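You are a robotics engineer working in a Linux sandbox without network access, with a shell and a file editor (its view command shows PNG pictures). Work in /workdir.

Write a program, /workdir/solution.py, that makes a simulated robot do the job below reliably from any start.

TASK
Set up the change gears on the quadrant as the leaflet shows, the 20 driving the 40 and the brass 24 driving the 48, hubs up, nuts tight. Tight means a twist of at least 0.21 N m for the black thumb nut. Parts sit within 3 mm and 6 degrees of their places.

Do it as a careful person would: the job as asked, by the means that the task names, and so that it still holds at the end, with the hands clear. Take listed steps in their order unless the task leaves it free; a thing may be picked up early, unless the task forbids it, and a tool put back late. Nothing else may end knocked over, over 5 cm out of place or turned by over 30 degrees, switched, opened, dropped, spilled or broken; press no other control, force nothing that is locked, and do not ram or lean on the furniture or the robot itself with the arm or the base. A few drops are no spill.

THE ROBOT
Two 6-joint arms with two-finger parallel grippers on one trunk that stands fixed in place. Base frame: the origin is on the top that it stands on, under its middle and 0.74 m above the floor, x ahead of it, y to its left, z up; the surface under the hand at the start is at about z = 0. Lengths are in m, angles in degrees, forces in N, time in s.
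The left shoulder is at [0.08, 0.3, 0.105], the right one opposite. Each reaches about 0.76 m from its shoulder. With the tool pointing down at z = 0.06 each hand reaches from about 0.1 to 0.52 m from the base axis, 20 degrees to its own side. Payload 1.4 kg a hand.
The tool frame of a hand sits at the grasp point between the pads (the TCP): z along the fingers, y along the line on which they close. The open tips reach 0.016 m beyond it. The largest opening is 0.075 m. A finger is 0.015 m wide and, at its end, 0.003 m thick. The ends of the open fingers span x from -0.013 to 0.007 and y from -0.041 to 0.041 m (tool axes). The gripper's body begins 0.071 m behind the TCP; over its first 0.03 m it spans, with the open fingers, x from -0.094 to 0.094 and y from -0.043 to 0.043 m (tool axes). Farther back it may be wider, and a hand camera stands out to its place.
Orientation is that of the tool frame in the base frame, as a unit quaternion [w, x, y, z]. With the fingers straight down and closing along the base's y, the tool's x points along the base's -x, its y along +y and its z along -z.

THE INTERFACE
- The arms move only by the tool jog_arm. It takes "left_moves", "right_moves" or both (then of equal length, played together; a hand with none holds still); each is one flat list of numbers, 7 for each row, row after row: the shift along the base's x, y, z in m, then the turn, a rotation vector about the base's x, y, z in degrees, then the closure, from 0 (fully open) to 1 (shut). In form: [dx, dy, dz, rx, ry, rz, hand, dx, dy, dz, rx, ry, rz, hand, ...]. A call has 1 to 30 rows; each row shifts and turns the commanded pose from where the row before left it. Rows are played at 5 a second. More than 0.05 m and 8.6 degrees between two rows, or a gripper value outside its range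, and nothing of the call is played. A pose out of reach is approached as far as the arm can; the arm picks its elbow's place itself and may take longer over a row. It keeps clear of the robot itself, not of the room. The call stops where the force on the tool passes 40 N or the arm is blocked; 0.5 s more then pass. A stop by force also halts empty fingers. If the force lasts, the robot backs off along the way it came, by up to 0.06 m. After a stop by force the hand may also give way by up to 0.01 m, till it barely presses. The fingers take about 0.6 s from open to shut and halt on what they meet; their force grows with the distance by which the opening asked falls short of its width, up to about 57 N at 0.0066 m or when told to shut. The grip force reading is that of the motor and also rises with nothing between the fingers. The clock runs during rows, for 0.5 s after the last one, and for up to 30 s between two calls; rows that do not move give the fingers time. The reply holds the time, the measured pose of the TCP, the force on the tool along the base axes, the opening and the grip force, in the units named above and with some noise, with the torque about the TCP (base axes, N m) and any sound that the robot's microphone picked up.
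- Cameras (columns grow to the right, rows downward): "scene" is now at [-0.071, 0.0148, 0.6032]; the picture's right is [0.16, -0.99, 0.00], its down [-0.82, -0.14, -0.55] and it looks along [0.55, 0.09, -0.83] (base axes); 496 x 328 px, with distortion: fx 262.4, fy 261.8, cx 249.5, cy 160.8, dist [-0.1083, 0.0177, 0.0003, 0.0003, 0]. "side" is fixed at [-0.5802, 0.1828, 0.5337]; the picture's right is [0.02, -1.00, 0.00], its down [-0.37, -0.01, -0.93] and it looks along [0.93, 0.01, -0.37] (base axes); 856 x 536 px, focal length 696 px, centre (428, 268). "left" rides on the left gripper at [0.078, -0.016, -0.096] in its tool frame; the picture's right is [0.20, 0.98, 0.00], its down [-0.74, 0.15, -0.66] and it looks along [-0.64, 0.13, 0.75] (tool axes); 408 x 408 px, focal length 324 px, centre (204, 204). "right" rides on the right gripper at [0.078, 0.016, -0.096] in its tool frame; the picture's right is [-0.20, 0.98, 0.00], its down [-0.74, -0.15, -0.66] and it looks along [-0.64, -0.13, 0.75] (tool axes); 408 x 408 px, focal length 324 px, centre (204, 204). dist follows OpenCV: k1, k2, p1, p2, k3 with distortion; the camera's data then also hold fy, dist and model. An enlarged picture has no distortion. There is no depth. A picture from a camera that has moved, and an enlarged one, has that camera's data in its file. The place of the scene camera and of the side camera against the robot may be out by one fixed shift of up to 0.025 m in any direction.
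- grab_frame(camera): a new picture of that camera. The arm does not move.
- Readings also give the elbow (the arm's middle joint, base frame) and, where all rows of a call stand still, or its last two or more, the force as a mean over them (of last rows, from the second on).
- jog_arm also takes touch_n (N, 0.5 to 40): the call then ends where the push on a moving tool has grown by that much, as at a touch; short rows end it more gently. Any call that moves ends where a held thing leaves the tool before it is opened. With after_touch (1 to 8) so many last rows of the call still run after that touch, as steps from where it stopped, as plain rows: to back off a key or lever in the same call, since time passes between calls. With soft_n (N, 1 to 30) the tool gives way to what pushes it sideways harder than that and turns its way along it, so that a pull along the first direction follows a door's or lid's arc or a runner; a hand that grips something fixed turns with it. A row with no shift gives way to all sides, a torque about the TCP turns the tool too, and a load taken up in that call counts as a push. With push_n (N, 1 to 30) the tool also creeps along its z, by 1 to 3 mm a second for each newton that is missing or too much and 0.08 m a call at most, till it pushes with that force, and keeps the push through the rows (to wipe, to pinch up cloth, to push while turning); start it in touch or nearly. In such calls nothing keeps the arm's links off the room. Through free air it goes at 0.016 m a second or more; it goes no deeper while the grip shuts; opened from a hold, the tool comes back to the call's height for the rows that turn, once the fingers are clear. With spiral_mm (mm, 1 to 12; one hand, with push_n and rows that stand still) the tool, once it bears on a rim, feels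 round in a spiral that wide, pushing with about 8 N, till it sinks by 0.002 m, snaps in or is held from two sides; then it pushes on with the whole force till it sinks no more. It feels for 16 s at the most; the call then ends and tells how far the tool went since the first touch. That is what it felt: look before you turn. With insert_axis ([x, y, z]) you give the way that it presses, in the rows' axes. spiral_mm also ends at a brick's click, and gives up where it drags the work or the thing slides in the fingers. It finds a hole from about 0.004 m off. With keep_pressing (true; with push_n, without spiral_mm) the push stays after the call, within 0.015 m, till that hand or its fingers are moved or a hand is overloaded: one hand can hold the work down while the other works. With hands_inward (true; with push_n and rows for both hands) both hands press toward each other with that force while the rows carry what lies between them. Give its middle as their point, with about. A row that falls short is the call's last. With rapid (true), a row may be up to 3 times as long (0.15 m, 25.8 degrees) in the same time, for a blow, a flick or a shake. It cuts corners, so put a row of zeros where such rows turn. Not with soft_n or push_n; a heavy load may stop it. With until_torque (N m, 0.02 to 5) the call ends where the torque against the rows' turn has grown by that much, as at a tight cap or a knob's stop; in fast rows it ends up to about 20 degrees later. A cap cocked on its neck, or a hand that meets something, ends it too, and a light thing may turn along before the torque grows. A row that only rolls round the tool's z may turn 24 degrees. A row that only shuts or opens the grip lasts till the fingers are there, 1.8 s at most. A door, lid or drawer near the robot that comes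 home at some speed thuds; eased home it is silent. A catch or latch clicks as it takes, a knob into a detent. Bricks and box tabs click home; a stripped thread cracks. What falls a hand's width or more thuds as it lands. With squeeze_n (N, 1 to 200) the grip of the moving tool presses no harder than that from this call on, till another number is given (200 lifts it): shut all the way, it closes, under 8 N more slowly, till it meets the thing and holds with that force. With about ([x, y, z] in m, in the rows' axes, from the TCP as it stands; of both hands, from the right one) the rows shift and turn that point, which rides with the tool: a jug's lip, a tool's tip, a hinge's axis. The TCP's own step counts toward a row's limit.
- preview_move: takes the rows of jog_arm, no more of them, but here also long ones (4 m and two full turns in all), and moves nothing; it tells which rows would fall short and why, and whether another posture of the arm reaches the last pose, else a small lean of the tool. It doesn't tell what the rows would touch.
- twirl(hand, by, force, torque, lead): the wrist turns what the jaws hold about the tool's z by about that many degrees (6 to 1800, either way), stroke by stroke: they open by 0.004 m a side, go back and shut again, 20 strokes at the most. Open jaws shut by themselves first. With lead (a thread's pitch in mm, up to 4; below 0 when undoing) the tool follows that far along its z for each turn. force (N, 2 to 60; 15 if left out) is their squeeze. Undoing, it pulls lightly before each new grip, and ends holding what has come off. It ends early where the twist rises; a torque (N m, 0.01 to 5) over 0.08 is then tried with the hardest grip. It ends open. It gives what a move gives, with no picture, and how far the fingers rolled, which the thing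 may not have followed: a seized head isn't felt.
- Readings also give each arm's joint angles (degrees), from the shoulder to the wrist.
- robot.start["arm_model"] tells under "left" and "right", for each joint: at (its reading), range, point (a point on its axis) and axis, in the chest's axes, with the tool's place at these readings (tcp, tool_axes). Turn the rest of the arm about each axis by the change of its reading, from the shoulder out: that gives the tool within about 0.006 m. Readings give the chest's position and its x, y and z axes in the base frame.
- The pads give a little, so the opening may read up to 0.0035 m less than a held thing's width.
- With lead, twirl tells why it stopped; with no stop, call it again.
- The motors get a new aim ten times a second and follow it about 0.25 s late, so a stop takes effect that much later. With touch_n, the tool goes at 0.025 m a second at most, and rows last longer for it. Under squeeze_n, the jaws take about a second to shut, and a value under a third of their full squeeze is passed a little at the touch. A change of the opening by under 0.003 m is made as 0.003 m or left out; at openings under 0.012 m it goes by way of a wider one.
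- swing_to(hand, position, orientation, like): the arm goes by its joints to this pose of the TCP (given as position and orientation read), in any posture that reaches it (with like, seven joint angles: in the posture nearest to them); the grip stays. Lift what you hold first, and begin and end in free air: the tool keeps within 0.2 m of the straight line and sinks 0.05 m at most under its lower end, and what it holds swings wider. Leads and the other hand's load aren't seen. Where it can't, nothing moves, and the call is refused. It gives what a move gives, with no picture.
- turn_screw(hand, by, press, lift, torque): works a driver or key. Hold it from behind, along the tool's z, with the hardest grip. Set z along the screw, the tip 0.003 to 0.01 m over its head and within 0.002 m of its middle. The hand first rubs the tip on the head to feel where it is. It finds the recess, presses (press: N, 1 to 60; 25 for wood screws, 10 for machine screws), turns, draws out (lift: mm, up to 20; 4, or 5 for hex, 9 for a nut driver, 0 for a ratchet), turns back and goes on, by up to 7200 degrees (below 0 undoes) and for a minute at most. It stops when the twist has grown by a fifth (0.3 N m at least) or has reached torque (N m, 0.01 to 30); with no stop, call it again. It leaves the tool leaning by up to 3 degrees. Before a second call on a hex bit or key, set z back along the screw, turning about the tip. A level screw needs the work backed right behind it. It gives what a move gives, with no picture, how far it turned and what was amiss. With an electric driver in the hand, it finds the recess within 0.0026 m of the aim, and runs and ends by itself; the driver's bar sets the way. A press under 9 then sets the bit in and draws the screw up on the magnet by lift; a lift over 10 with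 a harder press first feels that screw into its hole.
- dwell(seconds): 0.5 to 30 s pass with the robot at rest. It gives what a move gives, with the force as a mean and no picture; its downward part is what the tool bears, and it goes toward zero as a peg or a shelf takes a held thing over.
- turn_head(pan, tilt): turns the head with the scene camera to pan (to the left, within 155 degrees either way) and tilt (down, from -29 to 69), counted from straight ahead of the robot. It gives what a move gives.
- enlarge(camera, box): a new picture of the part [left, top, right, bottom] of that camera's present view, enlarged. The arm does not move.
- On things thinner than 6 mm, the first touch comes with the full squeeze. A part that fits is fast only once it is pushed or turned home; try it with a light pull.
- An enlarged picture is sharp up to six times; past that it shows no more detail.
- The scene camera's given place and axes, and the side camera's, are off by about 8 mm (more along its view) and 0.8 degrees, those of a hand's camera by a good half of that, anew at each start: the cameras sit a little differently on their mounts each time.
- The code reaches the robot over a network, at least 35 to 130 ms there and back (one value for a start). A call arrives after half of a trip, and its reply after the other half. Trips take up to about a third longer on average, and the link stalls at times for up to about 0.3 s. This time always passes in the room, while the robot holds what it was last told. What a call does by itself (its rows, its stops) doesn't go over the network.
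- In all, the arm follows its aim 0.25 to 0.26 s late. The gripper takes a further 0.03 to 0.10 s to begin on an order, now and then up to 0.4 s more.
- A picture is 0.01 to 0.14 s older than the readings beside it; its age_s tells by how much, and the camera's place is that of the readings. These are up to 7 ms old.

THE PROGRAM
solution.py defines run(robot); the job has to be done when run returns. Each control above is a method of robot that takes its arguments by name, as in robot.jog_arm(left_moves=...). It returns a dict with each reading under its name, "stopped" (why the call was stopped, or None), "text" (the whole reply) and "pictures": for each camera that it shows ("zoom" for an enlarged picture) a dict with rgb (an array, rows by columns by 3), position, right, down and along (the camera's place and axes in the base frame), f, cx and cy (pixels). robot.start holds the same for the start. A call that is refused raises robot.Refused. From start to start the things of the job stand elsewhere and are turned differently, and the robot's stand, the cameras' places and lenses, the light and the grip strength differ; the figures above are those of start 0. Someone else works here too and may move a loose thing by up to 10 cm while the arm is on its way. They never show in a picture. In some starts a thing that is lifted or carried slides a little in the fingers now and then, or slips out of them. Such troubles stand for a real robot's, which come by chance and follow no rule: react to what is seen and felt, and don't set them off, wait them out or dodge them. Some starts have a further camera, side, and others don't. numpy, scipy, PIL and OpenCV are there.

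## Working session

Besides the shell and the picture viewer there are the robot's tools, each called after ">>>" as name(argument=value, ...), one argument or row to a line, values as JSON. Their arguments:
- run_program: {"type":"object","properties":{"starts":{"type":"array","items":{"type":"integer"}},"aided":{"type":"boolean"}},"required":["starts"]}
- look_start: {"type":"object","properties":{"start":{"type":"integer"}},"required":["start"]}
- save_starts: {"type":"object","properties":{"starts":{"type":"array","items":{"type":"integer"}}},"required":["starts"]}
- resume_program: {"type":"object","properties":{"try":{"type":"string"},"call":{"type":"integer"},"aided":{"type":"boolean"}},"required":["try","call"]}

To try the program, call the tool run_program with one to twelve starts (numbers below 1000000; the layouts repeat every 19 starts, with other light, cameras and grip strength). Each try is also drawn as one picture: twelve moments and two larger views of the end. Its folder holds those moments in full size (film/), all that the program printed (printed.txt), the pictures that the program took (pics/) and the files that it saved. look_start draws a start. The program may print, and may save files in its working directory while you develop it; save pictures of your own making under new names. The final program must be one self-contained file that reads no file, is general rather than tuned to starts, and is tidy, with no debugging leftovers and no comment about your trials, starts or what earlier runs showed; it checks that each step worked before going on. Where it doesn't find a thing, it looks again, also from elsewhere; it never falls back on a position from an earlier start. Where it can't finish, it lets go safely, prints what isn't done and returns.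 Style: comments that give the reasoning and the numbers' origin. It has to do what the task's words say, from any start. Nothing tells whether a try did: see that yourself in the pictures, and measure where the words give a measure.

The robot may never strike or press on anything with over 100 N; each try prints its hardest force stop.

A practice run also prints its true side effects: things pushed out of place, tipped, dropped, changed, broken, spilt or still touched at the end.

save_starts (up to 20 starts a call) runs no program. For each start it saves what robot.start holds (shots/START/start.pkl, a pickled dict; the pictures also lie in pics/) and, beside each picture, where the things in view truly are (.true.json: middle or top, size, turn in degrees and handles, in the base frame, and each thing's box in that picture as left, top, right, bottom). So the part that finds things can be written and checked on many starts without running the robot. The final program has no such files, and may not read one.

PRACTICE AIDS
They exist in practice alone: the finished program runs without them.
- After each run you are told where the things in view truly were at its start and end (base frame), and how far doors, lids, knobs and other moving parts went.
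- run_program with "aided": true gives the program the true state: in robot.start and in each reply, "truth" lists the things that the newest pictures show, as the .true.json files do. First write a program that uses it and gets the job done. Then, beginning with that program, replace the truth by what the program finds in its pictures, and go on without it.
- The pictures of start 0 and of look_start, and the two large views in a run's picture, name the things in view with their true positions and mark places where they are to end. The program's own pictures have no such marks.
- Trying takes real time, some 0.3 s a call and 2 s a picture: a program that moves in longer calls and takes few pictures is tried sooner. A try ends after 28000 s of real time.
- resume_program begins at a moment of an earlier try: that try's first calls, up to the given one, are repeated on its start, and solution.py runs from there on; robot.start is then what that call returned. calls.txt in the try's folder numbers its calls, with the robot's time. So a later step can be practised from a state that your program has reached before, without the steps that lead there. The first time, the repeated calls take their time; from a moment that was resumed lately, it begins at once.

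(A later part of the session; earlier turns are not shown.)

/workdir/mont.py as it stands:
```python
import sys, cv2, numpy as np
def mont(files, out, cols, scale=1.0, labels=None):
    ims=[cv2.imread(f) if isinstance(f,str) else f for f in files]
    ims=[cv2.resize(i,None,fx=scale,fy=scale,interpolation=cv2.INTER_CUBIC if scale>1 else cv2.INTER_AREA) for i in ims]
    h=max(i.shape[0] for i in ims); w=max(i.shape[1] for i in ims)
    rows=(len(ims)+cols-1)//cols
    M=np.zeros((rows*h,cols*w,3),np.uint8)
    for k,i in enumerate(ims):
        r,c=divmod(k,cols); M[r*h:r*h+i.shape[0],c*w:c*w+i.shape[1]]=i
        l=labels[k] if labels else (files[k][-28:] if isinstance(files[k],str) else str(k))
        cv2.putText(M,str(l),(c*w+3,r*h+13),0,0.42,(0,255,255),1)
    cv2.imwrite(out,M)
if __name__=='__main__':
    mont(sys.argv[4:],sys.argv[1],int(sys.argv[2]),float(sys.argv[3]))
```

```bash
cd /workdir; cat src/e_arm.py src/f_bench.py
```

```text
# ---------------------------------------------------------------------------
# The arms
# ---------------------------------------------------------------------------

FULL_OPENING = 75.0
# Friction leaves each joint about this far behind its command, as measured in small steps.
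SLACK = np.radians([0.2, 0.35, 0.2, 0.2, 0.2, 0.25])
# Doubt about the six joint zeros, the place of the arm's base, and the camera's seat on the hand.
ERROR_SIGMA = np.r_[np.full(6, 1.5 * DEG), 15, 15, 3, 3.5, 3.5, 4.5, np.full(3, 0.4 * DEG)]

# Balls (x, y, z, radius) that fill the hand, in the tool's frame; a finger's y is from its face.
FINGER_BALLS = np.array([(x, y, z, radius) for xs, y, z, radius in [
    ((3.5, -4), 1.3, 10.2, 2.3), ((3, -5, -12), 2.2, 3, 3), ((2, -8, -18), 3, -6, 4), ((1, -12, -25), 4, -17, 5.5),
    ((-1, -18, -36), 7, -31, 8.5), ((-4, -25, -48), 10, -46, 12), ((-8, -40, -72), 12, -60, 16)] for x in xs])
BODY_BALLS = np.array([(x, y, -80, 22) for x in (-74, -44, -14) for y in (-24, 0, 24)]
                      + [(-44, 0, z, 32) for z in (-115, -145, -175)] + [(25, 0, -100, 14), (55, 0, -100, 14)])


class Arm:
    """One arm. Its postures q are the joint angles as read, which errors turns into true poses."""

    def __init__(self, robot, side):
        self.robot, self.side = robot, side
        sign = 1 if side == "left" else -1
        self.origin = np.array([60.0, 300.0 * sign, 105.1])
        axes = np.array([[0.2028 * sign, 0.9792, 0], [-0.7386, 0.1527 * sign, -0.6566], [-0.6429, 0.1335 * sign, 0.7542]])
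        self.given_mount = pose(Rotation.from_matrix(axes.T).as_matrix(), (78.1, -16.4 * sign, -97))
        self.errors = np.zeros(15)
        self.sights = []  # (posture or None for the own fingers, known pose, its pose before the camera, weight)
        self.lag = np.zeros(6)  # where in its slack each joint stands
        self.closure, self.held = 0.0, None  # held is a Thing in the tool's frame
        self.read(robot.start)

    def read(self, reply):
        w, x, y, z = reply[self.side + "_orientation"]
        place = 1000 * np.array(reply[self.side + "_position"]) - self.origin
        self.q = joints(pose(Rotation.from_quat([x, y, z, w]).as_matrix(), place))
        self.opening = 1000 * reply[self.side + "_opening"]
        self.reply = reply

    # -- the model ----------------------------------------------------------

    def tool(self, q=None, errors=None):
        q, errors = self.q if q is None else q, self.errors if errors is None else errors
        return moved(links(q + errors[:6])[3], self.origin + errors[6:9])

    def mount(self, errors=None):
        errors = self.errors if errors is None else errors
        return moved(self.given_mount, errors[9:12], errors[12:])

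    def posture(self, T):
        return joints(moved(T, -self.origin - self.errors[6:9])) - self.errors[:6]

    def heading(self, place):
        return np.arctan2(place[1] - self.origin[1], place[0] - self.origin[0])

    def in_hand(self, T=None):
        """The held thing in the world."""
        return Thing(self.held.shape, (self.tool() if T is None else T) @ self.held.T, self.held.turned)

    def balls(self, q, opening, held=None):
        """Balls that fill the arm, its hand and what it holds."""
        elbow, end, wrist, T = links(q + self.errors[:6])
        hand = [BODY_BALLS, [(*self.given_mount[:3, 3] + (8, 0, -7), 22)]]
        hand += [(FINGER_BALLS + (0, opening / 2, 0, 0)) * (1, side, 1, 1) for side in (-1, 1)]
        if held:
            hand += [np.insert(apply(held.T, circle(held.shape.radius - 4, 4)[::5, :3]), 3, 4, axis=1)]
        hand = np.vstack(hand)
        arm = [(*apply(wrist, (-45, 0, 0)), 36), (*end, 45), (*(2 * end + elbow) / 3, 45),
               (*(end + 2 * elbow) / 3, 50), (*elbow, 55), (*elbow * 0.6, 42)]
        return np.vstack([np.c_[apply(T, hand[:, :3]), hand[:, 3]], arm]) + (*self.origin + self.errors[6:9], 0)

    def learn(self, known, view, fit, own=False):
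        """Fits errors to all sights so far. known is the true pose of what fit found in view."""
        turn = np.kron(np.eye(2), view.T[:3, :3].T)
        # Play in the gears adds about 0.4 mm and 0.1 degrees that no fixed error explains.
        doubt = turn @ fit.covariance @ turn.T + np.diag(np.repeat([0.2 if own else 0.4, 0.1 * DEG], 3) ** 2)
        self.sights.append((None if own else self.q, known, inv(view.T) @ fit.T, np.linalg.cholesky(np.linalg.inv(doubt)).T))

        def misses(x):
            rows = [x]
            for q, T, seen, weight in self.sights:
                camera = self.mount(x * ERROR_SIGMA)
                miss = weight @ offset(seen, inv(camera if q is None else self.tool(q, x * ERROR_SIGMA) @ camera) @ T)
                rows.append(miss / (1 + miss @ miss / 25) ** 0.4)  # a wrong sight counts for little
            return np.concatenate(rows)

        self.errors = least_squares(misses, self.errors / ERROR_SIGMA, method="lm").x * ERROR_SIGMA

    # -- seeing -------------------------------------------------------------

    def finger_hulls(self):
        return [np.array(finger(FINGER_BACK + FINGER_FRONT + FINGER_ROOT, side, self.opening)) for side in (-1, 1)]

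    def look(self, points=None):
        """A view from the hand with the fingers covered, enlarged to the points if there are any."""
        T = self.tool() @ self.mount()
        if points is None:
            picture = self.robot.grab_frame(camera=self.side)["pictures"][self.side]
        else:
            picture = zoom_in(self.robot, self.side, View(self.robot.start["pictures"][self.side], T), points)
        view = View(picture, T)
        view.cover([apply(self.tool(), hull) for hull in self.finger_hulls()])
        return view

    def study_fingers(self):
        """Finds the camera's seat on the hand from the outline of the fingers."""
        view = View(self.robot.grab_frame(camera=self.side)["pictures"][self.side], self.mount())
        outline = [line(*finger(FINGER_BACK[::-1] + FINGER_FRONT, side, self.opening)) for side in (-1, 1)]
        sigma = np.array([6, 6, 6, 0.005, 0.005, 0.005])
        fit = locate(view, [Thing(Shape("fingers", marks=outline), np.eye(4), True)], np.eye(4), sigma)
        if fit.share > 0.3:
            self.learn(np.eye(4), view, fit, own=True)

    # -- moving -------------------------------------------------------------

    def play(self, postures, **options):
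        """One call with a row for each posture. Rows add up, so they are counted from where the arm is."""
        poses = [links(q)[3] for q in (self.q, *postures)]
        rows = [np.r_[offset(A, B) * np.repeat([0.001, 1 / DEG], 3), self.closure] for A, B in zip(poses, poses[1:])]
        self.read(self.robot.jog_arm(**{self.side + "_moves": np.concatenate(rows).tolist()}, **options))
        self.lag = np.clip(self.lag + postures[-1] - self.q, -SLACK, SLACK)
        if self.reply["stopped"]:
            self.lag[:] = 0
            raise Trouble(f"the {self.side} arm stopped: {self.reply['stopped']}")

    def follow(self, postures, pace=30.0):
        """Goes through the postures, starting and ending gently, at up to pace mm a row."""
        path = np.array([self.q, *postures])
        # A radian of each joint counts as the lever with which it moves the hand.
        length = np.r_[0, np.cumsum(np.linalg.norm(np.diff(path, axis=0) * [600, 600, 450, 300, 250, 170], axis=1) + 1e-6)]
        count = int(1.5 * length[-1] / pace) + 1
        t = np.linspace(0, 1, count + 1)[1:]
        steps = np.array([np.interp(length[-1] * t * t * (3 - 2 * t), length, angles) for angles in path.T]).T
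        for first in range(0, count, 30):
            self.play(steps[first:first + 30])

    def settle(self, T, within=0.6, tries=6):
        """Small steps until the tool is read at T. A joint that turns back first has its slack taken up."""
        for _ in range(tries):
            miss = offset(self.tool(), T)
            if np.linalg.norm(miss * [1, 1, 1, 50, 50, 50]) < within:
                break
            step = self.posture(T) - self.q
            worth = np.abs(step) > 0.15 * DEG
            self.follow([self.q + 0.8 * step + 0.5 * worth * (np.sign(step) * SLACK - self.lag)])

    def line_to(self, T, pace=10.0):
        """Takes the tool straight to T."""
        start = self.tool()
        way = offset(start, T)
        count = int(np.linalg.norm(way * [1, 1, 1, 100, 100, 100]) / 8) + 1
        self.follow([self.posture(moved(start, *np.split(way * (k + 1) / count, 2))) for k in range(count)], pace)

    def press_down(self, depth):
        """Goes down by depth, or until it is held up. Returns how much of the way is left."""
        goal, behind = self.tool()[2, 3] - depth, 0.0
        while behind < 6 and (left := self.tool()[2, 3] - goal) > 0.5:
            step = min(left + 0.5, 4)
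            self.line_to(moved(self.tool(), -step * UP), 4)
            behind += step - (left - self.tool()[2, 3] + goal)
        if behind > 2:  # takes the push off again
            self.line_to(moved(self.tool(), (behind - 2) * UP), 4)
        return self.tool()[2, 3] - goal

    def turn_about(self, point, angle):
        self.line_to(upright(point, angle) @ inv(upright(point)) @ self.tool(), 6)

    def wiggle(self, point, radius, angle):
        """Bears down a little, and takes the point twice round a small circle while turning to and fro."""
        start, t = inv(upright(point)) @ self.tool(), np.linspace(0, 2 * np.pi, 25)[1:]
        swell = np.minimum(1, np.minimum(t, 2 * np.pi - t) / 0.6)
        shifts = np.c_[radius * np.cos(2 * t), radius * np.sin(2 * t), -4 + 0 * t] * swell[:, None]
        self.play([self.posture(upright(point + shift, angle * np.sin(a)) @ start) for shift, a in zip(shifts, t)])

    def set_fingers(self, opening, **options):
        self.closure = float(np.clip(1 - opening / FULL_OPENING, 0, 1))
        self.play([self.q] * 3, **options)


def zoom_in(robot, camera, view, points):
    """An enlarged picture of the points. view gives the camera's lens and its present pose."""
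    u = view.pixels(points)
    # Past six times an enlarged picture shows no more detail.
    size = view.size * np.clip((np.ptp(u, axis=0) / view.size).max(), 1 / 6, 1)
    corner = np.clip((u.min(0) + u.max(0) - size) / 2, 0, view.size - size)
    return robot.enlarge(camera=camera, box=[int(v) for v in (*corner, *(corner + size))])["pictures"]["zoom"]


class Obstacles:
    """Things as solids that reach down to the table."""

    def __init__(self, things):
        solids = [(inv(thing.T @ solid[0]), solid[1:]) for thing in things for solid in thing.shape.solids]
        self.frames, self.sizes = (np.array(column) for column in zip(*solids))

    def gaps(self, balls):
        """For each solid, its distance from the nearest ball."""
        p = balls[:, :3] @ self.frames[:, :3, :3].transpose(0, 2, 1) + self.frames[:, None, :3, 3]
        side = np.abs(p[..., :2]) - self.sizes[:, None, :2]
        beside = np.linalg.norm(np.maximum(side, 0), axis=2) + np.minimum(side.max(2), 0) - self.sizes[:, None, 2]
        above = p[..., 2] - self.sizes[:, None, 4]
        gap = np.hypot(np.maximum(beside, 0), np.maximum(above, 0)) + np.minimum(np.maximum(beside, above), 0)
        return (gap - balls[:, 3]).min(1)
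# ---------------------------------------------------------------------------
# The bench: what stands where, and how the arms get about
# ---------------------------------------------------------------------------

STOCK = {GEAR_48: 1, GEAR_40: 1, GEAR_32: 1, GEAR_24: 1, GEAR_20: 1, BUSH: 3, SPACER: 2, NUT: 3, WASHER: 3}
HEAD_TURNS = [(12, 57), (-25, 62), (45, 57)]  # pan, tilt; the first takes in the whole bench


def given_pose(picture):
    axes = np.array([picture["right"], picture["down"], picture["along"]])
    return pose(Rotation.from_matrix(axes.T).as_matrix(), 1000 * np.array(picture["position"]))


def apart(a, b):
    return np.linalg.norm((np.asarray(a) - b)[:2])


def around(thing, margin):
    points = np.vstack(thing.hulls())
    return np.vstack([points + margin * step for step in (*np.eye(3), *-np.eye(3))])


class Bench:
    """The world's frame is the base frame as the head sees it, set so that the quadrant stands upright."""

    def __init__(self, robot):
        self.robot = robot
        self.left, self.right = Arm(robot, "left"), Arm(robot, "right")
        self.quadrant = self.table = self.strip = None
        self.head_error = np.eye(4)
        self.furniture, self.loose = [], []
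        self.stacks = {stud: [] for stud in STUDS}

    def assembly(self):
        return quadrant_things(self.quadrant) + [part for stack in self.stacks.values() for part in stack]

    def robot_things(self, arms):
        """The mast, the arms' feet, and the given arms as posts."""
        shift = self.left.errors[6:9] * (1, 1, 0)
        things = [Thing(MAST, upright(shift))] + [Thing(ARM_FOOT, upright(shift + (60, y, 0))) for y in (-300, 300)]
        for arm in arms:
            slabs = [(upright((x, y, 0)), 0, 0, r, z - r, z + r) for x, y, z, r in arm.balls(arm.q, arm.opening) if r > 8]
            things.append(Thing(Shape("arm", slabs=slabs), np.eye(4)))
        return things

    def obstacles(self, arm, without=(), also=()):
        things = self.assembly() + self.furniture + self.loose + [self.strip] * bool(self.strip) + list(also)
        things += self.robot_things([self.right if arm is self.left else self.left])
        return Obstacles([thing for thing in things if thing not in without])

    def on_table(self, place, margin=0.0):
        return cv2.pointPolygonTest(self.table, (float(place[0]), float(place[1])), True) > margin

    # -- travelling ---------------------------------------------------------

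    def travel(self, arm, goal, margin=14.0):
        """Takes the arm to the posture goal by the first way that keeps the margin, else by the clearest."""
        obstacles = self.obstacles(arm, also=[Thing(LAYER, np.eye(4))])

        def gaps(q):
            return obstacles.gaps(arm.balls(q, arm.opening, arm.held))

        def raised(q, angle):
            return q - np.radians([0, angle, 0, 0, 0, 0])

        def tucked(q):
            return np.r_[q[0], np.radians([-12, 80, 80, 0]), q[5]]

        start = arm.q
        # What an end of the way is close to may stay that close.
        wanted = np.minimum(margin, np.minimum(gaps(start), gaps(goal)) - 1)
        ways = [[], [raised(start, 6), raised(goal, 6)], [raised(start, 14), raised(goal, 14)]]
        ways += [[raised(start, a), *middle, raised(goal, b)]
                 for middle in ([tucked(start), tucked(goal)], [tucked((start + goal) / 2)], [tucked(start)], [tucked(goal)])
                 for a, b in ((8, 8), (0, 8), (8, 0), (0, 0))]
        best = (-np.inf, None)
        for way in ways:
            path = [start, *way, goal]
            spare = min((gaps(a + (b - a) * t) - wanted).min() for a, b in zip(path, path[1:])
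                        for t in np.linspace(0, 1, 2 + int(np.abs(b - a).max() / (2 * DEG))))
            best = max(best, (spare, path[1:]), key=lambda pair: pair[0])
            if spare >= 0:
                break
        if best[0] < -margin / 2:
            raise Trouble(f"the {arm.side} arm has no clear way")
        arm.follow(best[1])

    def park(self, arm):
        """The left arm leaves the head's view. The right one only draws in, as a wall may be beside it."""
        heading = 85 if arm is self.left else 8
        self.travel(arm, np.radians([heading, -18, 90, 80, 0, 0]))

    # -- the view from the head ---------------------------------------------

    def head_view(self, pan, tilt):
        self.robot.turn_head(pan=pan, tilt=tilt)
        h, w = self.robot.start["pictures"]["scene"]["rgb"].shape[:2]
        boxes = [(0, 0, w, h)] + [(x, y, x + 0.3 * w, y + 0.3 * h)
                                  for y in np.linspace(0, 0.7 * h, 4) for x in np.linspace(0, 0.7 * w, 4)]
        whole, *tiles = [self.robot.enlarge(camera="scene", box=[int(v) for v in box])["pictures"]["zoom"] for box in boxes]
        return View(stitch(whole, tiles, 3.2), self.head_error @ given_pose(whole))

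    def get_bearings(self):
        """Finds the quadrant, the leaflet, the walls and the parts."""
        # Nothing is known yet, so the left hand rises before it swings aside.
        risen = self.left.q - np.radians([0, 14, 0, 0, 0, 0])
        self.left.follow([risen, np.radians([np.degrees(risen[0]), -18, 90, 80, 0, 0]), np.radians([85, -18, 90, 80, 0, 0])])
        for pan, tilt in HEAD_TURNS:
            view = self.head_view(pan, tilt)
            fit = find_quadrant(view)
            if fit and fit.share > 0.4:
                break
        else:
            raise Trouble("the quadrant was not found")
        self.quadrant = upright((*fit.T[:2, 3], COLLAR_Z), yaw_of(fit.T))
        self.head_error = self.quadrant @ inv(fit.T)
        view.T = self.head_error @ view.T
        self.table = find_table(view)
        self.furniture = find_leaflet(view)
        # A wall may rise behind any long edge of the cloth on the far side.
        for a, b in zip(self.table, np.roll(self.table, -1, 0)):
            outwards = np.arctan2(a[0] - b[0], b[1] - a[1])
            if apart(a, b) > 150 and abs(outwards) < 70 * DEG:
                self.furniture.append(Thing(WALL, upright((*a, 0), outwards)))
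        self.take_stock(view)

    def take_stock(self, view, afresh=True):
        """Enters the loose things in view; if afresh, in place of those known so far."""
        solid = self.assembly() + self.robot_things([self.left, self.right] if afresh else [])
        for thing in solid + [thing for thing in self.furniture if thing.shape is LEAFLET]:
            view.cover(thing.hulls())

        def on_cloth(place, give):
            return self.on_table(place, 15 - give) and place[0] < 850

        def on_strip(place, give):
            return self.strip and (np.abs(apply(inv(self.strip.T), place)[:2]) < np.array([60, 10]) + give).all()

        if afresh:
            self.loose = []
            self.strip = find_strip(view, on_cloth) or self.strip
        found = [(score + 1, thing) for score, thing in sightings(view, WASHER, on_strip, PEG_SEAT) if score > 0.6]
        for shape in STOCK:
            found += [pair for pair in sightings(view, shape, on_cloth) if pair[0] > 0.55 and shade_fits(view, pair[1])]
        in_use = self.assembly() + [arm.held for arm in (self.left, self.right) if arm.held]
        for _, thing in sorted(found, key=lambda pair: -pair[0]):
            if (sum(known.shape is thing.shape for known in self.loose + in_use) < STOCK[thing.shape]
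                    and all(apart(thing.place, known.place) > thing.shape.radius + known.shape.radius - 6 for known in self.loose)
                    and (thing.place[2] > 0 or not on_strip(thing.place, 15))):
                self.loose.append(thing)

    # -- the view from the hands --------------------------------------------

    def viewpoints(self, arm, point, distance, turns, pitches, margin):
        """Clear postures from which the camera sees the point from that distance, past the fingers."""
        # That is 30 degrees from the fingers' direction, in the upper half of the picture.
        spot = arm.mount()[:3, 3] * (1, 0.3, 1) + distance * np.array([-np.sin(30 * DEG), 0, np.cos(30 * DEG)])
        obstacles = self.obstacles(arm, also=[Thing(LAYER, np.eye(4))])
        for turn, pitch in itertools.product(turns, pitches):
            R = hand_axes(arm.heading(point) + turn, pitch * DEG)
            q = arm.posture(pose(R, point - R @ spot))
            if joint_margin(q) > 4 * DEG and obstacles.gaps(arm.balls(q, arm.opening)).min() > margin:
                yield q

    def sight_assembly(self, arm, shift_doubt, turn_doubt, stud="B", hidden=(), to_arm=np.eye(4)):
        """Fits the quadrant and its parts in the hand's view. Returns the view, the stud's frame and the fit."""
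        things = [Thing(thing.shape, to_arm @ thing.T, thing.turned) for thing in self.assembly()]
        view = arm.look(np.vstack([around(thing, 6 + 2 * shift_doubt) for thing in things[1:]]))
        for thing in hidden:
            view.cover(thing.hulls())
        T = self.quadrant @ upright(STUDS[stud])
        return view, T, locate(view, things, to_arm @ T, np.repeat([shift_doubt, turn_doubt], 3))

    def calibrate(self, arm):
        """Learns where the hand truly is, from views of the quadrant in very different postures."""
        middle = self.quadrant[:3, 3] + 20 * UP
        arm.set_fingers(FULL_OPENING)
        good = 0
        for turn, pitches in ((0, (25, 35, 45, 55, 65)), (-35, (25, 40, 55)), (-80, (15, 30)), (-45, (55, 45, 65)),
                              (0, (55, 65, 45)), (45, (55, 45, 65)), (80, (15, 30)), (35, (15, 25, 40))):
            # Until two views are in, the hand may be some centimetres from where it is thought to be.
            margin, doubts = (35, (25, 2.5 * DEG)) if good == 0 else (30, (10, 1.5 * DEG)) if good < 3 else (20, (6, DEG))
            q = next((q for distance in (270, 310, 360) for q in
                      self.viewpoints(arm, middle, distance, [turn * DEG], pitches, margin)), None)
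            if q is None:
                continue
            self.travel(arm, q, margin)
            arm.study_fingers()
            view, T, fit = self.sight_assembly(arm, *doubts)
            if fit.share > 0.35:
                arm.learn(T, view, fit)
                good += 1
        if good < 2:
            raise Trouble(f"the {arm.side} hand's camera did not find the quadrant")
```

```bash
cd /workdir; cat src/g_hands.py src/h_job.py
```

```text
# ---------------------------------------------------------------------------
# Picking parts up and putting them down
# ---------------------------------------------------------------------------

LIFT = 62.0  # takes a part and the fingers above all loose parts
GRASP_PITCHES = np.radians([8, 16, 25, 35, 45, 52])  # the far parts can only be reached with a leaning hand


def grasp_pose(part, yaw, pitch):
    """The more the hand leans, the nearer the part's axis comes to the lowest corner of the tips."""
    R, x = hand_axes(yaw, pitch), TIP_X * min(1, pitch / (45 * DEG))
    return pose(R, part.place + UP * (part.shape.grip_z + (TIP_X - x) * np.sin(pitch)) - R @ (x, 0, TIP_Z))


def above(T, height):
    return moved(T, UP * height)


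def look_pose(T):
    """Above a grasp, and drawn back so far that the camera has the whole part in view."""
    return moved(T, LIFT * (UP - 0.6 * T[:3, 2] * (1, 1, 0) / -T[2, 2]))


def locate_part(view, part, sigma, others=()):
    """Fits a part among others that stay put. A gear's teeth only tell its yaw to within a tooth."""
    teeth = part.shape.teeth
    turns = np.arange(-3, 3) * np.pi / 3 / teeth if teeth and not part.turned else (0.0,)
    view.others = others
    return locate(view, [Thing(part.shape, part.T, bool(teeth))], part.T, np.array(sigma), turns)


class Hands(Bench):

    def awkwardness(self, arm, poses, obstacles, opening, held=None):
        """0 for poses with ample room in the joints and round the hand, infinite for impossible ones."""
        postures = [arm.posture(T) for T in poses]
        margin = min(joint_margin(q) for q in postures) / DEG
        if margin < 2.5:
            return np.inf
        gap = min(obstacles.gaps(arm.balls(q, opening, held)).min() for q in postures)
        if gap < 2:
            return np.inf
        return 0.4 * max(0, 7 - margin) + 0.5 * max(0, 12 - gap) + (postures[0][5] / (70 * DEG)) ** 2

    def grasps(self, arm, part, also=()):
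        """Costs and tool poses for gripping the part, the cheapest first."""
        on_strip = part.shape is WASHER and part.place[2] > PEG_SEAT / 2
        obstacles = self.obstacles(arm, [part, self.strip] if on_strip else [part], also)
        found = []
        for pitch, turn in itertools.product(GRASP_PITCHES, np.arange(-120, 121, 10) * DEG):
            yaw = arm.heading(part.place) + turn
            T = grasp_pose(part, yaw, pitch)
            cost = pitch / (12 * DEG) + self.awkwardness(
                arm, [T, above(T, 25), above(T, LIFT), look_pose(T)], obstacles, part.shape.width + 14)
            if part.shape is BUSH:  # more than 37 degrees from the hand's plane, the key meets a pad
                cost += 0.15 * max(0, abs(wrap(yaw - yaw_of(part.T), np.pi)) / DEG - 25) * part.seen
            if cost < np.inf:
                found.append((cost, T))
        return sorted(found, key=lambda pair: pair[0])

    # -- finding parts ------------------------------------------------------

    def missing(self):
        known = self.loose + self.assembly() + [arm.held for arm in (self.left, self.right) if arm.held]
        return [shape for shape, count in STOCK.items()
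                if shape is not GEAR_32 and sum(thing.shape is shape for thing in known) < count]

    def search_bench(self, with_head=True):
        """Looks for the parts that are not accounted for: from the head, then with a hand round the quadrant."""
        arm = self.left
        if with_head and self.missing():
            self.park(arm)
            self.take_stock(self.head_view(*HEAD_TURNS[0]))
        for (x, y), turn in itertools.product([(30, -50), (0, 0), (-110, -60), (110, 0), (60, -130)], (0, -75, 75)):
            if not self.missing():
                return
            spot = apply(self.quadrant, (x, y, -COLLAR_Z))
            q = next(self.viewpoints(arm, spot, 270, [turn * DEG], (0, 8, 16, 25), 15), None)
            if q is not None:
                self.travel(arm, q)
                self.take_stock(arm.look(), afresh=False)
        for turn in HEAD_TURNS[1:]:
            if self.missing():
                self.park(arm)
                self.take_stock(self.head_view(*turn), afresh=False)

    def examine(self, arm, part):
        """Measures the part from the hand. If it is gone, the search for it begins."""
        wide = arm.look()
        for thing in self.assembly():
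            wide.cover(thing.hulls())
        found = sightings(wide, part.shape, lambda place, give: apart(place, part.place) < 18 + give, part.place[2])
        if found and found[0][0] > 0.3:
            near = Thing(part.shape, moved(part.T, found[0][1].place - part.place))
            view = arm.look(around(near, 7))
            others = [thing for thing in self.assembly() + self.loose if thing is not part]
            fit = locate_part(view, near, (4, 4, 2.5, 0.005, 0.005, 0.02), others)
            if fit.share > 0.3:
                if part.shape in (NUT, WASHER):
                    yaw, part.turned = 0.0, False
                else:
                    yaw = key_yaw(view, Thing(part.shape, fit.seeming))
                    if yaw is None and part.turned and apart(fit.T[:3, 3], part.place) < 4:
                        yaw = yaw_of(fit.T) if part.shape.teeth else yaw_of(part.T)
                    part.turned = yaw is not None
                if yaw is None:  # a key that cannot be seen is on the far side
                    yaw = np.arctan2(*(part.place - view.eye)[1::-1])
                part.T, part.seen = upright(fit.T[:3, 3], yaw), True
                return
        self.loose.remove(part)
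        self.take_stock(wide, afresh=False)
        self.search_bench()
        raise Trouble(f"the {part.shape.name} is not where it was")

    # -- gripping -----------------------------------------------------------

    def take(self, arm, part, T):
        """From above the part: grips it with the tool at T, and lifts it."""
        shape = part.shape
        arm.line_to(above(T, 25), 15)
        arm.settle(above(T, 25), 1.5, 2)
        arm.line_to(T, 6)
        arm.settle(T, 1.0, 4)
        arm.set_fingers(0, squeeze_n=shape.squeeze)
        # The pads give, so the opening reads up to 3.5 mm less than the width.
        if not shape.width - 5 < arm.opening < shape.width + 4.5:
            arm.set_fingers(shape.width + 14)
            arm.line_to(above(T, LIFT))
            raise Trouble(f"the fingers did not get hold of the {shape.name}")
        # The flat pads centre the part and set its axis parallel to them.
        grip = inv(arm.tool()) @ part.T
        grip = moved(grip, (0, -grip[1, 3], 0), np.cross(grip[:3, 2], grip[:3, 2] * (1, 0, 1)))
        arm.held = Thing(shape, grip, part.turned)
        self.loose.remove(part)
        arm.line_to(above(T, 20), 6)
        arm.line_to(above(T, LIFT))
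        arm.settle(above(T, LIFT), 4, 2)
        self.check_grip(arm)

    def check_grip(self, arm):
        """Measures how the part sits between the fingers; it may have slid."""
        held = arm.held
        if arm.opening > held.shape.width - 5:
            view = arm.look(around(arm.in_hand(), 6))
            view.T = arm.mount()
            for doubt, tilt in ((1.2, 1.5), (4, 6)):
                fit = locate_part(view, held, (doubt, 0.5, doubt, 0.4 * DEG, tilt * DEG, 0.7 * DEG))
                if fit.share > 0.35:
                    held.T = fit.T
                    return
        raise Trouble(f"the {held.shape.name} is not seen in the hand")

    def let_go(self, arm, rise):
        """Opens the fingers a little and takes them straight up."""
        width, arm.held = arm.held.shape.width, None
        arm.set_fingers(width + 12)
        arm.line_to(above(arm.tool(), rise))

    # -- bringing parts nearer ----------------------------------------------

    def free_spots(self, arm, origin, key=None):
        """Costs and poses for the held part, on free cloth where the left hand can grip it from any side."""
        shape, found = arm.held.shape, []
        obstacles = self.obstacles(arm)
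        crowd = Obstacles(self.finished() + self.furniture + self.loose + self.robot_things([]) + [self.strip] * bool(self.strip))
        for radius, heading in itertools.product(range(230, 411, 20), np.arange(-80, 60, 5) * DEG):
            spot = self.left.origin * (1, 1, 0) + radius * np.array([np.cos(heading), np.sin(heading), 0])
            room = crowd.gaps(np.array([[*spot, shape.radius]])).min()
            if room > 18 and self.on_table(spot, shape.radius + 40):
                found.append((0.1 * max(0, 50 - room) + apart(spot, origin) / 150 + ((radius - 320) / 80) ** 2, spot))
        options = []
        for cost, spot in sorted(found, key=lambda pair: pair[0]):
            for yaw in np.arange(0, 360, 20) * DEG:
                T = upright(spot, yaw) @ inv(arm.held.T)
                extra = self.awkwardness(arm, [T, above(T, 25), above(T, LIFT)], obstacles, shape.width + 12)
                if extra < np.inf:
                    options.append((cost + extra + (0 if key is None else abs(wrap(yaw - key))), upright(spot, yaw)))
            if len(options) > 60:
                break
        return sorted(options, key=lambda pair: pair[0])

    def put_down(self, arm, key=None):
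        """Stands the held part on a free spot. Returns it."""
        spots = self.free_spots(arm, arm.in_hand().place, key)
        if not spots:
            raise Trouble(f"there is no free spot for the {arm.held.shape.name}")
        spot = spots[0][1]
        self.travel(arm, arm.posture(above(spot @ inv(arm.held.T), LIFT)))
        self.check_grip(arm)
        T = spot @ inv(arm.held.T)
        arm.line_to(above(T, LIFT - 6))
        arm.settle(above(T, LIFT - 6), 3, 2)
        arm.line_to(above(T, 45))
        if arm.press_down(45 + 12) > 12 + 7:
            arm.line_to(above(T, LIFT))
            self.loose.append(Thing(UNKNOWN, spot))
            raise Trouble("something is in the way on the table")
        part = arm.in_hand()
        part.T = upright(part.place * (1, 1, 0), yaw_of(part.T))
        self.loose.append(part)
        self.let_go(arm, LIFT)
        return part
# ---------------------------------------------------------------------------
# The job
# ---------------------------------------------------------------------------

# The leaflet's steps 2 to 8. Stud A is 60 mm from the middle stud B (20 + 40 teeth), and C 72 mm (24 + 48).
STEPS = ([(BUSH, stud) for stud in "ABC"]
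         + [(GEAR_20, "A"), (SPACER, "C"), (GEAR_40, "B"), (SPACER, "A"), (GEAR_24, "B"), (GEAR_48, "C")]
         + [(WASHER, stud) for stud in "ABC"] + [(NUT, stud) for stud in "ABC"])
SEATS = [0.0, 4.0, 24.0, 44.0, 49.0]  # heights above the collar, from the bush up to the nut
DRIVERS = {GEAR_40: GEAR_20, GEAR_48: GEAR_24}
HOVER = STUD_TOP + 14


class Job(Hands):

    def stud_pose(self, stud, height, yaw):
        return upright(apply(self.quadrant, STUDS[stud]) + UP * height, yaw)

    def finished(self):
        """The assembly as it will be."""
        return quadrant_things(self.quadrant) + [
            Thing(shape, self.stud_pose(stud, SEATS[level], 0))
            for stud in STUDS for level, shape in enumerate(shape for shape, at in STEPS if at == stud)]

    def key(self, shape, stud):
        """The yaw that the part needs on the stud, or None if any will do."""
        return yaw_of(self.stacks[stud][0].T) if shape.teeth or shape is SPACER else None

    def seating(self, held, stud):
        """The cost and the yaw of the best way to put the held part on the stud."""
        arm, key = self.left, self.key(held.shape, stud)
        own = self.stud_pose(stud, 0, 0)[:3, 3]
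        obstacles = self.obstacles(arm, [t for t in self.assembly() if t.shape is not PLATE and apart(t.place, own) < 5])
        options = []
        for yaw in np.arange(0, 360, 15) * DEG if key is None or not held.turned else [key]:
            poses = [self.stud_pose(stud, z, yaw) @ inv(held.T) for z in (SEATS[len(self.stacks[stud])], HOVER)]
            cost = self.awkwardness(arm, poses, obstacles, held.shape.width + 12)
            if held.shape is BUSH:  # the key has to be seen later, so it had better face the robot
                cost += 1 + np.cos(yaw - arm.heading(own))
            options.append((cost, yaw))
        return min(options)

    def plan(self, part, stud):
        """The arm and the grasp for the part, and whether it can go on the stud from that grasp."""
        grasps = self.grasps(self.left, part)
        best = (np.inf, None)
        for cost, T in grasps:
            if stud and cost < best[0] and T[2, 2] < -np.cos(27 * DEG):
                cost += self.seating(Thing(part.shape, inv(T) @ part.T, part.turned), stud)[0]
                best = min(best, (cost, T), key=lambda pair: pair[0])
        if best[0] < (np.inf if part.relays > 1 else 9):
            return self.left, best[1], True
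        options = [(cost, self.left, T) for cost, T in grasps[:1]]
        if not options or options[0][0] > 7:
            options += [(cost + 3, self.right, T) for cost, T in self.grasps(self.right, part)[:1]]
        if not options:
            raise Trouble(f"neither hand can get at the {part.shape.name}")
        return (*min(options, key=lambda option: option[0])[1:], False)

    def pick(self, part, stud):
        """Picks the part up, for the stud if it can. Returns the arm, and whether it could."""
        arm, T, direct = self.plan(part, stud)
        if arm is self.right:
            self.park(self.left)
            if not arm.sights:
                arm.origin = arm.origin + self.left.errors[6:9]
                self.calibrate(arm)
        arm.set_fingers(part.shape.width + 14)
        for looks in range(4):
            self.travel(arm, arm.posture(look_pose(T)))
            self.examine(arm, part)
            if direct and not part.turned and self.key(part.shape, stud) is not None:
                self.find_keyway(arm, part)
            planned, new, direct = self.plan(part, stud)
            if planned is not arm:
                raise Trouble(f"the {part.shape.name} needs the other hand")
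            T, miss = new, offset(arm.tool(), look_pose(new))
            if np.linalg.norm(miss[:3]) < 20 and np.linalg.norm(miss[3:]) < (12 + 10 * looks) * DEG:
                self.take(arm, part, T)
                return arm, direct
        raise Trouble(f"no steady grasp was found for the {part.shape.name}")

    def find_keyway(self, arm, part):
        for turn in np.radians([60, -60, 0, 100, -100]):
            q = next(self.viewpoints(arm, part.place + 15 * UP, 195, [turn], (0, 10, 20), 10), None)
            if q is not None:
                self.travel(arm, q)
                self.examine(arm, part)
                if part.turned:
                    return
        raise Trouble(f"the keyway of the {part.shape.name} was not seen")

    def relay(self, arm, part, key=None):
        self.put_down(arm, key if arm.held.turned else None).relays = part.relays + 1
        if arm is self.right:
            self.park(arm)

    def fetch(self, shape, stud):
        """Ends with such a part in the left hand, held so that it can go on the stud."""
        while True:
            parts = [part for part in self.loose if part.shape is shape]
            if not parts:
                self.search_bench()
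                raise Trouble(f"no {shape.name} was found")
            part = min(parts, key=lambda part: (-part.relays, apart(part.place, self.quadrant[:3, 3])))
            if part.relays > 3:
                raise Trouble(f"the {shape.name} cannot be turned the right way")
            arm, direct = self.pick(part, stud)
            if direct:
                return
            self.relay(arm, part, self.key(shape, stud))

    # -- looking at the assembly --------------------------------------------

    def inspect(self, stud):
        """Measures the key's direction on the stud and the turn of its gears. Returns how high its last part sits."""
        arm, stack = self.left, self.stacks[stud]
        bush, part = stack[0], stack[-1]
        arm.set_fingers(FULL_OPENING)
        # The camera is behind the hand, so it faces the key when the hand points the opposite way.
        facing = wrap(yaw_of(bush.T) + np.pi - arm.heading(bush.place)) if len(stack) < 3 else 0.0
        turns = sorted(np.arange(-105, 106, 35) * DEG, key=lambda turn: abs(wrap(turn - facing)) + 0.3 * abs(turn))
        for turn in turns[:1] + turns[2::2] + turns[1::2]:
            q = next(self.viewpoints(arm, bush.place + 28 * UP, 205, [turn], (20, 12, 30), 12), None)
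            if q is None:
                continue
            self.travel(arm, q)
            stack.pop()
            view, T, fit = self.sight_assembly(arm, 3, 0.7 * DEG, stud, [part])
            others = self.assembly()
            stack.append(part)
            if fit.share < 0.3:
                continue
            to_world = T @ inv(fit.T)
            view = arm.look(apply(inv(to_world), np.vstack([around(thing, 5) for thing in (bush, part)])))
            view.T = to_world @ view.T
            seated = Thing(part.shape, self.stud_pose(stud, SEATS[len(stack) - 1], yaw_of(part.T)))
            fit = locate_part(view, seated, (0.6, 0.6, 5, 0.01, 0.01, 0.02), others)
            if fit.share < 0.3:
                continue
            part.T = upright((*seated.place[:2], fit.T[2, 3]), yaw_of(fit.T))
            if len(stack) < 3:
                fit = locate_part(view, bush, (0.5, 0.5, 0.5, 0.005, 0.005, 0.02), [t for t in self.assembly() if t is not bush])
                yaw = key_yaw(view, Thing(BUSH, fit.seeming), stack[1:])
                if yaw is None:
                    continue
                bush.T = upright(bush.place, yaw)
            return part.place[2] - seated.place[2]
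        raise Trouble(f"stud {stud} could not be made out")

    def share_in_view(self, arm, T):
        """How much of the assembly the camera would see past the held part with the tool at T."""
        view = View(self.robot.start["pictures"][arm.side], T @ arm.mount())
        view.cover([apply(T, hull) for hull in arm.finger_hulls()] + arm.in_hand(T).hulls())
        return view.shows(view.pixels(visible_edges(self.assembly(), view.eye)[:, :3])).mean()

    def take_aim(self, arm, stud, T):
        """Brings the tool to T. Returns the map from the world to where the arm, with its load, finds the stud."""
        obstacles = self.obstacles(arm)
        stops = [T]
        if self.share_in_view(arm, T) < 0.3:  # a large gear hides the quadrant, so it stops beside it first
            beside = [moved(T, np.cross(T[:3, 1], UP) * x + T[:3, 1] * y) for x in (0, -40, 40) for y in (-110, -80, 80, 110)]
            beside = [P for P in beside if self.awkwardness(arm, [P], obstacles, arm.opening, arm.held) < 5]
            stops = sorted(beside, key=lambda P: -self.share_in_view(arm, P))[:1] + stops
        to_arm, doubts, seen = np.eye(4), (3.5, 0.8 * DEG), False
        for stop in stops:
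            self.travel(arm, arm.posture(to_arm @ stop))
            arm.settle(to_arm @ stop, 3, 2)
            self.check_grip(arm)
            view, frame, fit = self.sight_assembly(arm, *doubts, stud, [arm.in_hand()], to_arm)
            if fit.share > 0.3:
                to_arm, doubts, seen = fit.T @ inv(frame), (1.0, 0.2 * DEG), True
        if not seen:
            raise Trouble(f"stud {stud} was not seen from the hand")
        return to_arm

    # -- mounting -----------------------------------------------------------

    def meshing_yaw(self, shape, stud, yaw):
        """The yaw nearest to the given one at which a gap of the gear faces a tooth of its driver."""
        driver = next(thing for thing in self.assembly() if thing.shape is DRIVERS[shape])
        line = np.arctan2(*(self.stud_pose(stud, 0, 0)[:3, 3] - driver.place)[1::-1])
        phase = driver.shape.teeth * (yaw_of(driver.T) - line) + shape.teeth * (yaw - line - np.pi) - np.pi
        return yaw - wrap(phase) / shape.teeth

    def mount(self, stud):
        """Slides the held part down the stud, and lets go when it is home."""
        arm, stack = self.left, self.stacks[stud]
        shape, seat = arm.held.shape, SEATS[len(stack)]
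        cost, yaw = self.seating(arm.held, stud)
        to_arm = self.take_aim(arm, stud, self.stud_pose(stud, HOVER, yaw) @ inv(arm.held.T))

        def tool_at(height):
            return to_arm @ self.stud_pose(stud, height, yaw) @ inv(arm.held.T)

        def height():
            return apply(inv(to_arm), arm.in_hand().place)[2] - COLLAR_Z

        def slide_to(level):
            for attempt in range(8):
                arm.press_down(height() - level + 1)
                if height() < level + 1.8:
                    return
                arm.wiggle(arm.in_hand().place, 1 + 0.25 * attempt, (3 + attempt) * DEG * (self.key(shape, stud) is not None))
            arm.line_to(tool_at(HOVER), 6)
            raise Trouble(f"the {shape.name} sticks on stud {stud}")

        # Washers and nuts first meet the thread, the other parts the shoulder or the bush's top.
        entry = STUD_TOP if shape in (WASHER, NUT) else SHOULDER_Z
        for level in sorted({STUD_TOP + 5, entry + 5}, reverse=True):
            arm.line_to(tool_at(level), 6)
            arm.settle(tool_at(level), 1.0, 4)
        if shape in DRIVERS:
            slide_to(seat + TEETH_TOP + 2.5)
            arm.turn_about(arm.in_hand().place, self.meshing_yaw(shape, stud, yaw) - yaw)
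        slide_to(seat)
        yaw = yaw_of(inv(to_arm) @ arm.in_hand().T)
        stack.append(Thing(shape, self.stud_pose(stud, seat, yaw), bool(shape.teeth)))
        self.let_go(arm, max(15, STUD_TOP + 8 - seat - shape.grip_z))
```

```bash
cd /workdir; cat dbg.py exp5.py mk.sh lib.py; cat runs/010_start0/calls.txt | cut -c1-200 | tail -25; cat runs/010_start0/printed.txt | head
```

```text
# ======== development wrapper ========
import time as _time, pickle as _pickle, traceback as _tb
_N=[0]; _R=[None]; _CALLS=[0]
def _r(v,n=1): return np.round(np.asarray(v,float),n).tolist()
def _o(A,B): return _r(offset(A,B)*[1,1,1,57.3,57.3,57.3])
_LOG=open('log.txt','w')
def log(*a): print('[%d]'%_CALLS[0],*a,file=_LOG,flush=True)
class _Robot:
    def __init__(s,r): s._r=r; s.start=r.start; s.Refused=r.Refused; s.truth={}
    def __getattr__(s,n):
        f=getattr(s._r,n)
        def g(**k):
            _CALLS[0]+=1; r=f(**k)
            if r.get('stopped'): log('STOPPED',n,r['stopped'])
            if 'truth' in r: s.truth=r['truth']
            t=r.get('text','')
            for l in t.split('\n'):
                if 'sound' in l.lower() or 'hear' in l.lower(): log('TEXT',l[:200])
            return r
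        return g
def _draw(v,things,tag):
    im=(255*(v.rgb[:,:,::-1]/255.)**.6).astype(np.uint8); k=2 if im.shape[1]<600 else 1
    im[cv2.morphologyEx(v.covered,cv2.MORPH_GRADIENT,np.ones((2,2)))>0]=(255,0,255)
    im=cv2.resize(im,None,fx=k,fy=k,interpolation=cv2.INTER_CUBIC)
    if things:
        u,n=v.project(visible_edges(things,v.eye,v.others))
        for p in u[v.shows(u)]: cv2.circle(im,tuple((((p+.5)*k-.5)*16).astype(int)),12,(255,255,0),-1,cv2.LINE_AA,4)
    _N[0]+=1; cv2.imwrite('v%03d_%s.jpg'%(_N[0],tag),im,[1,85]); return _N[0]
_VIEWS=[]
_locate=locate
def locate(view,things,T,sigma,turns=(0.0,)):
    t0=_time.time(); f=_locate(view,things,T,sigma,turns); name=things[0].shape.name.split()[0]
    n=_draw(view,[Thing(t.shape,f.seeming@inv(T)@t.T,t.turned) for t in things],name) if name!='fingers' else 0
    if KEEP and view.rgb.shape[1]<600: _VIEWS.append((n,_CALLS[0],view.rgb,view.f,view.centre,view.T.copy(),view.covered,[(t.shape.name,t.T,t.turned) for t in things],T,sigma,f.seeming))
    log('  v%d'%n,name,'share %.2f'%f.share,_o(T,f.T),'sd',_r(np.sqrt(np.diag(f.covariance))*[1,1,1,57,57,57]),'rng %.1f'%(np.linalg.norm(f.seeming[:3,3]-view.eye)-np.linalg.norm(f.T[:3,3]-view.eye)),'%.1fs'%(_time.time()-t0))
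    return f
def _wrap(cls,name,after=None,before=None):
    f=getattr(cls,name)
    def g(s,*a,**k):
        if before: log(name,before(s,*a,**k))
        try: r=f(s,*a,**k)
        except Trouble as e: log(name,'TROUBLE',e); raise
        if after: log(name,'->',after(s,r,*a,**k))
        return r
    setattr(cls,name,g)
def _stock(s,r,view,afresh=True):
    _draw(view,s.loose,'stock'); return [(t.shape.name[:3],*_r(t.place[:2],0)) for t in s.loose]
_wrap(Bench,'take_stock',_stock)
_wrap(Bench,'calibrate',lambda s,r,arm:(arm.side,_r(arm.errors[:6]/DEG),_r(arm.errors[6:12]),_r(arm.errors[12:]/DEG,2),'resid',[_o(seen,inv(arm.tool(q)@arm.mount())@T) for q,T,seen,w in arm.sights if q is not None]))
KEEP=True

_wrap(Job,'plan',lambda s,r,part,stud:(part.shape.name,_r(part.place),round(yaw_of(part.T)/DEG),part.turned,r[0].side,'direct',r[2],'q',_r(r[0].posture(r[1])/DEG,0),'pitch',round(np.arccos(-r[1][2,2])/DEG)))
_wrap(Job,'take',lambda s,r,arm,part,T:('opening',round(arm.opening,1),'held',_r(arm.held.place),'tilt',round(np.arccos(-arm.held.T[2,2])/DEG,1)))
_wrap(Job,'inspect',lambda s,r,stud:(stud,round(r,1),[round(yaw_of(t.T)/DEG,1) for t in s.stacks[stud]]))
_wrap(Job,'put_down',lambda s,r,*a:(_r(r.place),round(yaw_of(r.T)/DEG)))
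_wrap(Job,'mount',lambda s,r,stud:'done',lambda s,stud:(s.left.held.shape.name,stud))
_wrap(Job,'take_aim',lambda s,r,arm,stud,T:(_o(s.stud_pose(stud,44,0),r@s.stud_pose(stud,44,0)),'q',_r(arm.q/DEG,0)))
_wrap(Arm,'wiggle',lambda s,r,*a:(_r(s.in_hand().place),s.reply[s.side+'_ft_force']))
_wrap(Arm,'press_down',lambda s,r,d:('depth %.1f left %.1f'%(d,r),_r(s.in_hand().place) if s.held else _r(s.tool()[:3,3]),s.reply[s.side+'_ft_force']))
_key_yaw=key_yaw
def key_yaw(view,thing,others=()):
    y=_key_yaw(view,thing,others); yaws=yaw_of(thing.T)+np.linspace(0,2*np.pi,thing.shape.teeth or 240,endpoint=False); sc=key_scores(view,thing,others,yaws); b=yaws[sc.argmax()]
    log('  key',None if y is None else round(wrap(y)/DEG,1),'best %.0f %.2f rival %.2f az %.0f'%(wrap(b)/DEG,sc.max(),sc[np.abs(wrap(yaws-b))>25*DEG].max(),wrap(b-np.arctan2(*(view.eye-thing.place)[1::-1]))/DEG)); return y
def run(robot):
    robot=_Robot(robot)
    try:
        b=Job(robot); b.get_bearings(); b.calibrate(b.left); arm=b.left; b.search_bench(False)
        for shape,stud in STEPS[:12]:
            log('=====',shape.name,stud)
            for k in range(3):
                try:
                    if b.key(shape,stud) is not None and not arm.held: b.inspect(stud)
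                    if not arm.held: b.fetch(shape,stud)
                    b.mount(stud); break
                except Trouble as e: log('TROUBLE',e)
            else: break
            b.inspect(stud)
        b.park(arm)
    except Exception: log(_tb.format_exc()); print(_tb.format_exc()[-200:])
    _pickle.dump(_VIEWS,open('views.pkl','wb'))
#!/bin/bash
# mk.sh [extra files]: development build
cd /workdir; for f in src/*.py; do cat $f; echo; echo; done > solution.py; cat dbg.py "$@" >> solution.py; python3 -m py_compile solution.py
import glob,pickle,time,json,os
exec(''.join(open(f).read() for f in sorted(glob.glob('/workdir/src/[a-z]_*.py'))))
from mont import mont

K={'keyed bush':BUSH,'red gear spacer':SPACER,'gear washer':WASHER,'black thumb nut':NUT,'forty tooth gear':GEAR_40,'forty-eight tooth gear':GEAR_48,'twenty-four tooth gear':GEAR_24,'twenty tooth gear':GEAR_20,'thirty-two tooth gear':GEAR_32}
def campose(p): return pose(Rotation.from_matrix(np.array([p['right'],p['down'],p['along']]).T).as_matrix(),1000*np.array(p['position']))
def bright(rgb): return (255*(rgb[:,:,::-1]/255.)**.6).astype(np.uint8)
def draw(v,things,im=None,col=(255,255,0)):
    im=bright(v.rgb) if im is None else im
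    u,n=v.project(visible_edges(things,v.eye))
    for p in u[v.shows(u)]: cv2.circle(im,tuple((p*16).astype(int)),10,col,-1,cv2.LINE_AA,4)
    return im
SH={s.name:s for s in list(globals().values()) if isinstance(s,Shape)}
def views(run):
    for n,call,rgb,f,c,VT,cov,things,T,sigma,res in pickle.load(open(f'runs/{run}/views.pkl','rb')):
        if n==0: continue
        v=View(dict(rgb=rgb,f=f,cx=c[0]+.5,cy=c[1]+.5),VT); v.covered=cov
        yield n,v,[Thing(SH[a],b,c) for a,b,c in things],T,sigma,res
def o6(A,B): return (offset(A,B)*[1,1,1,57.3,57.3,57.3]).round(1).tolist()
35 63.1 s grab_frame
36 63.4 s enlarge
37 69.1 s jog_arm
38 69.1 s grab_frame
39 69.4 s enlarge
40 73.0 s jog_arm
41 77.2 s jog_arm
42 77.2 s grab_frame
43 77.3 s enlarge
44 81.0 s jog_arm
45 81.8 s jog_arm
46 82.5 s jog_arm
47 85.5 s jog_arm
48 86.2 s jog_arm
49 87.8 s jog_arm
50 90.4 s jog_arm
51 93.5 s jog_arm
52 93.6 s enlarge
53 100.2 s jog_arm
54 100.9 s jog_arm
55 101.0 s enlarge
56 101.9 s jog_arm
57 101.9 s enlarge
58 108.8 s jog_arm
59 115.3 s jog_arm
```

```bash
cd /workdir; python3 mont.py my/a1.png 4 0.5 runs/010_start0/v010_bush.jpg runs/010_start0/v011_bush.jpg runs/010_start0/v012_bush.jpg runs/010_start0/v013_bush.jpg; ls runs/010_start0/pics | tail; ls runs/010_start0/film; cat mont.py
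```

```text
052_left.json
052_left.png
053_zoom.json
053_zoom.png
065_zoom.json
065_zoom.png
069_zoom.json
069_zoom.png
071_zoom.json
071_zoom.png
00_0s.png
01_13s.png
02_27s.png
03_40s.png
04_46s.png
05_63s.png
06_69s.png
07_83s.png
08_88s.png
09_100s.png
10_109s.png
11_115s.png
import sys, cv2, numpy as np
def mont(files, out, cols, scale=1.0, labels=None):
    ims=[cv2.imread(f) if isinstance(f,str) else f for f in files]
    ims=[cv2.resize(i,None,fx=scale,fy=scale,interpolation=cv2.INTER_CUBIC if scale>1 else cv2.INTER_AREA) for i in ims]
    h=max(i.shape[0] for i in ims); w=max(i.shape[1] for i in ims)
    rows=(len(ims)+cols-1)//cols
    M=np.zeros((rows*h,cols*w,3),np.uint8)
    for k,i in enumerate(ims):
        r,c=divmod(k,cols); M[r*h:r*h+i.shape[0],c*w:c*w+i.shape[1]]=i
        l=labels[k] if labels else (files[k][-28:] if isinstance(files[k],str) else str(k))
        cv2.putText(M,str(l),(c*w+3,r*h+13),0,0.42,(0,255,255),1)
    cv2.imwrite(out,M)
if __name__=='__main__':
    mont(sys.argv[4:],sys.argv[1],int(sys.argv[2]),float(sys.argv[3]))
```

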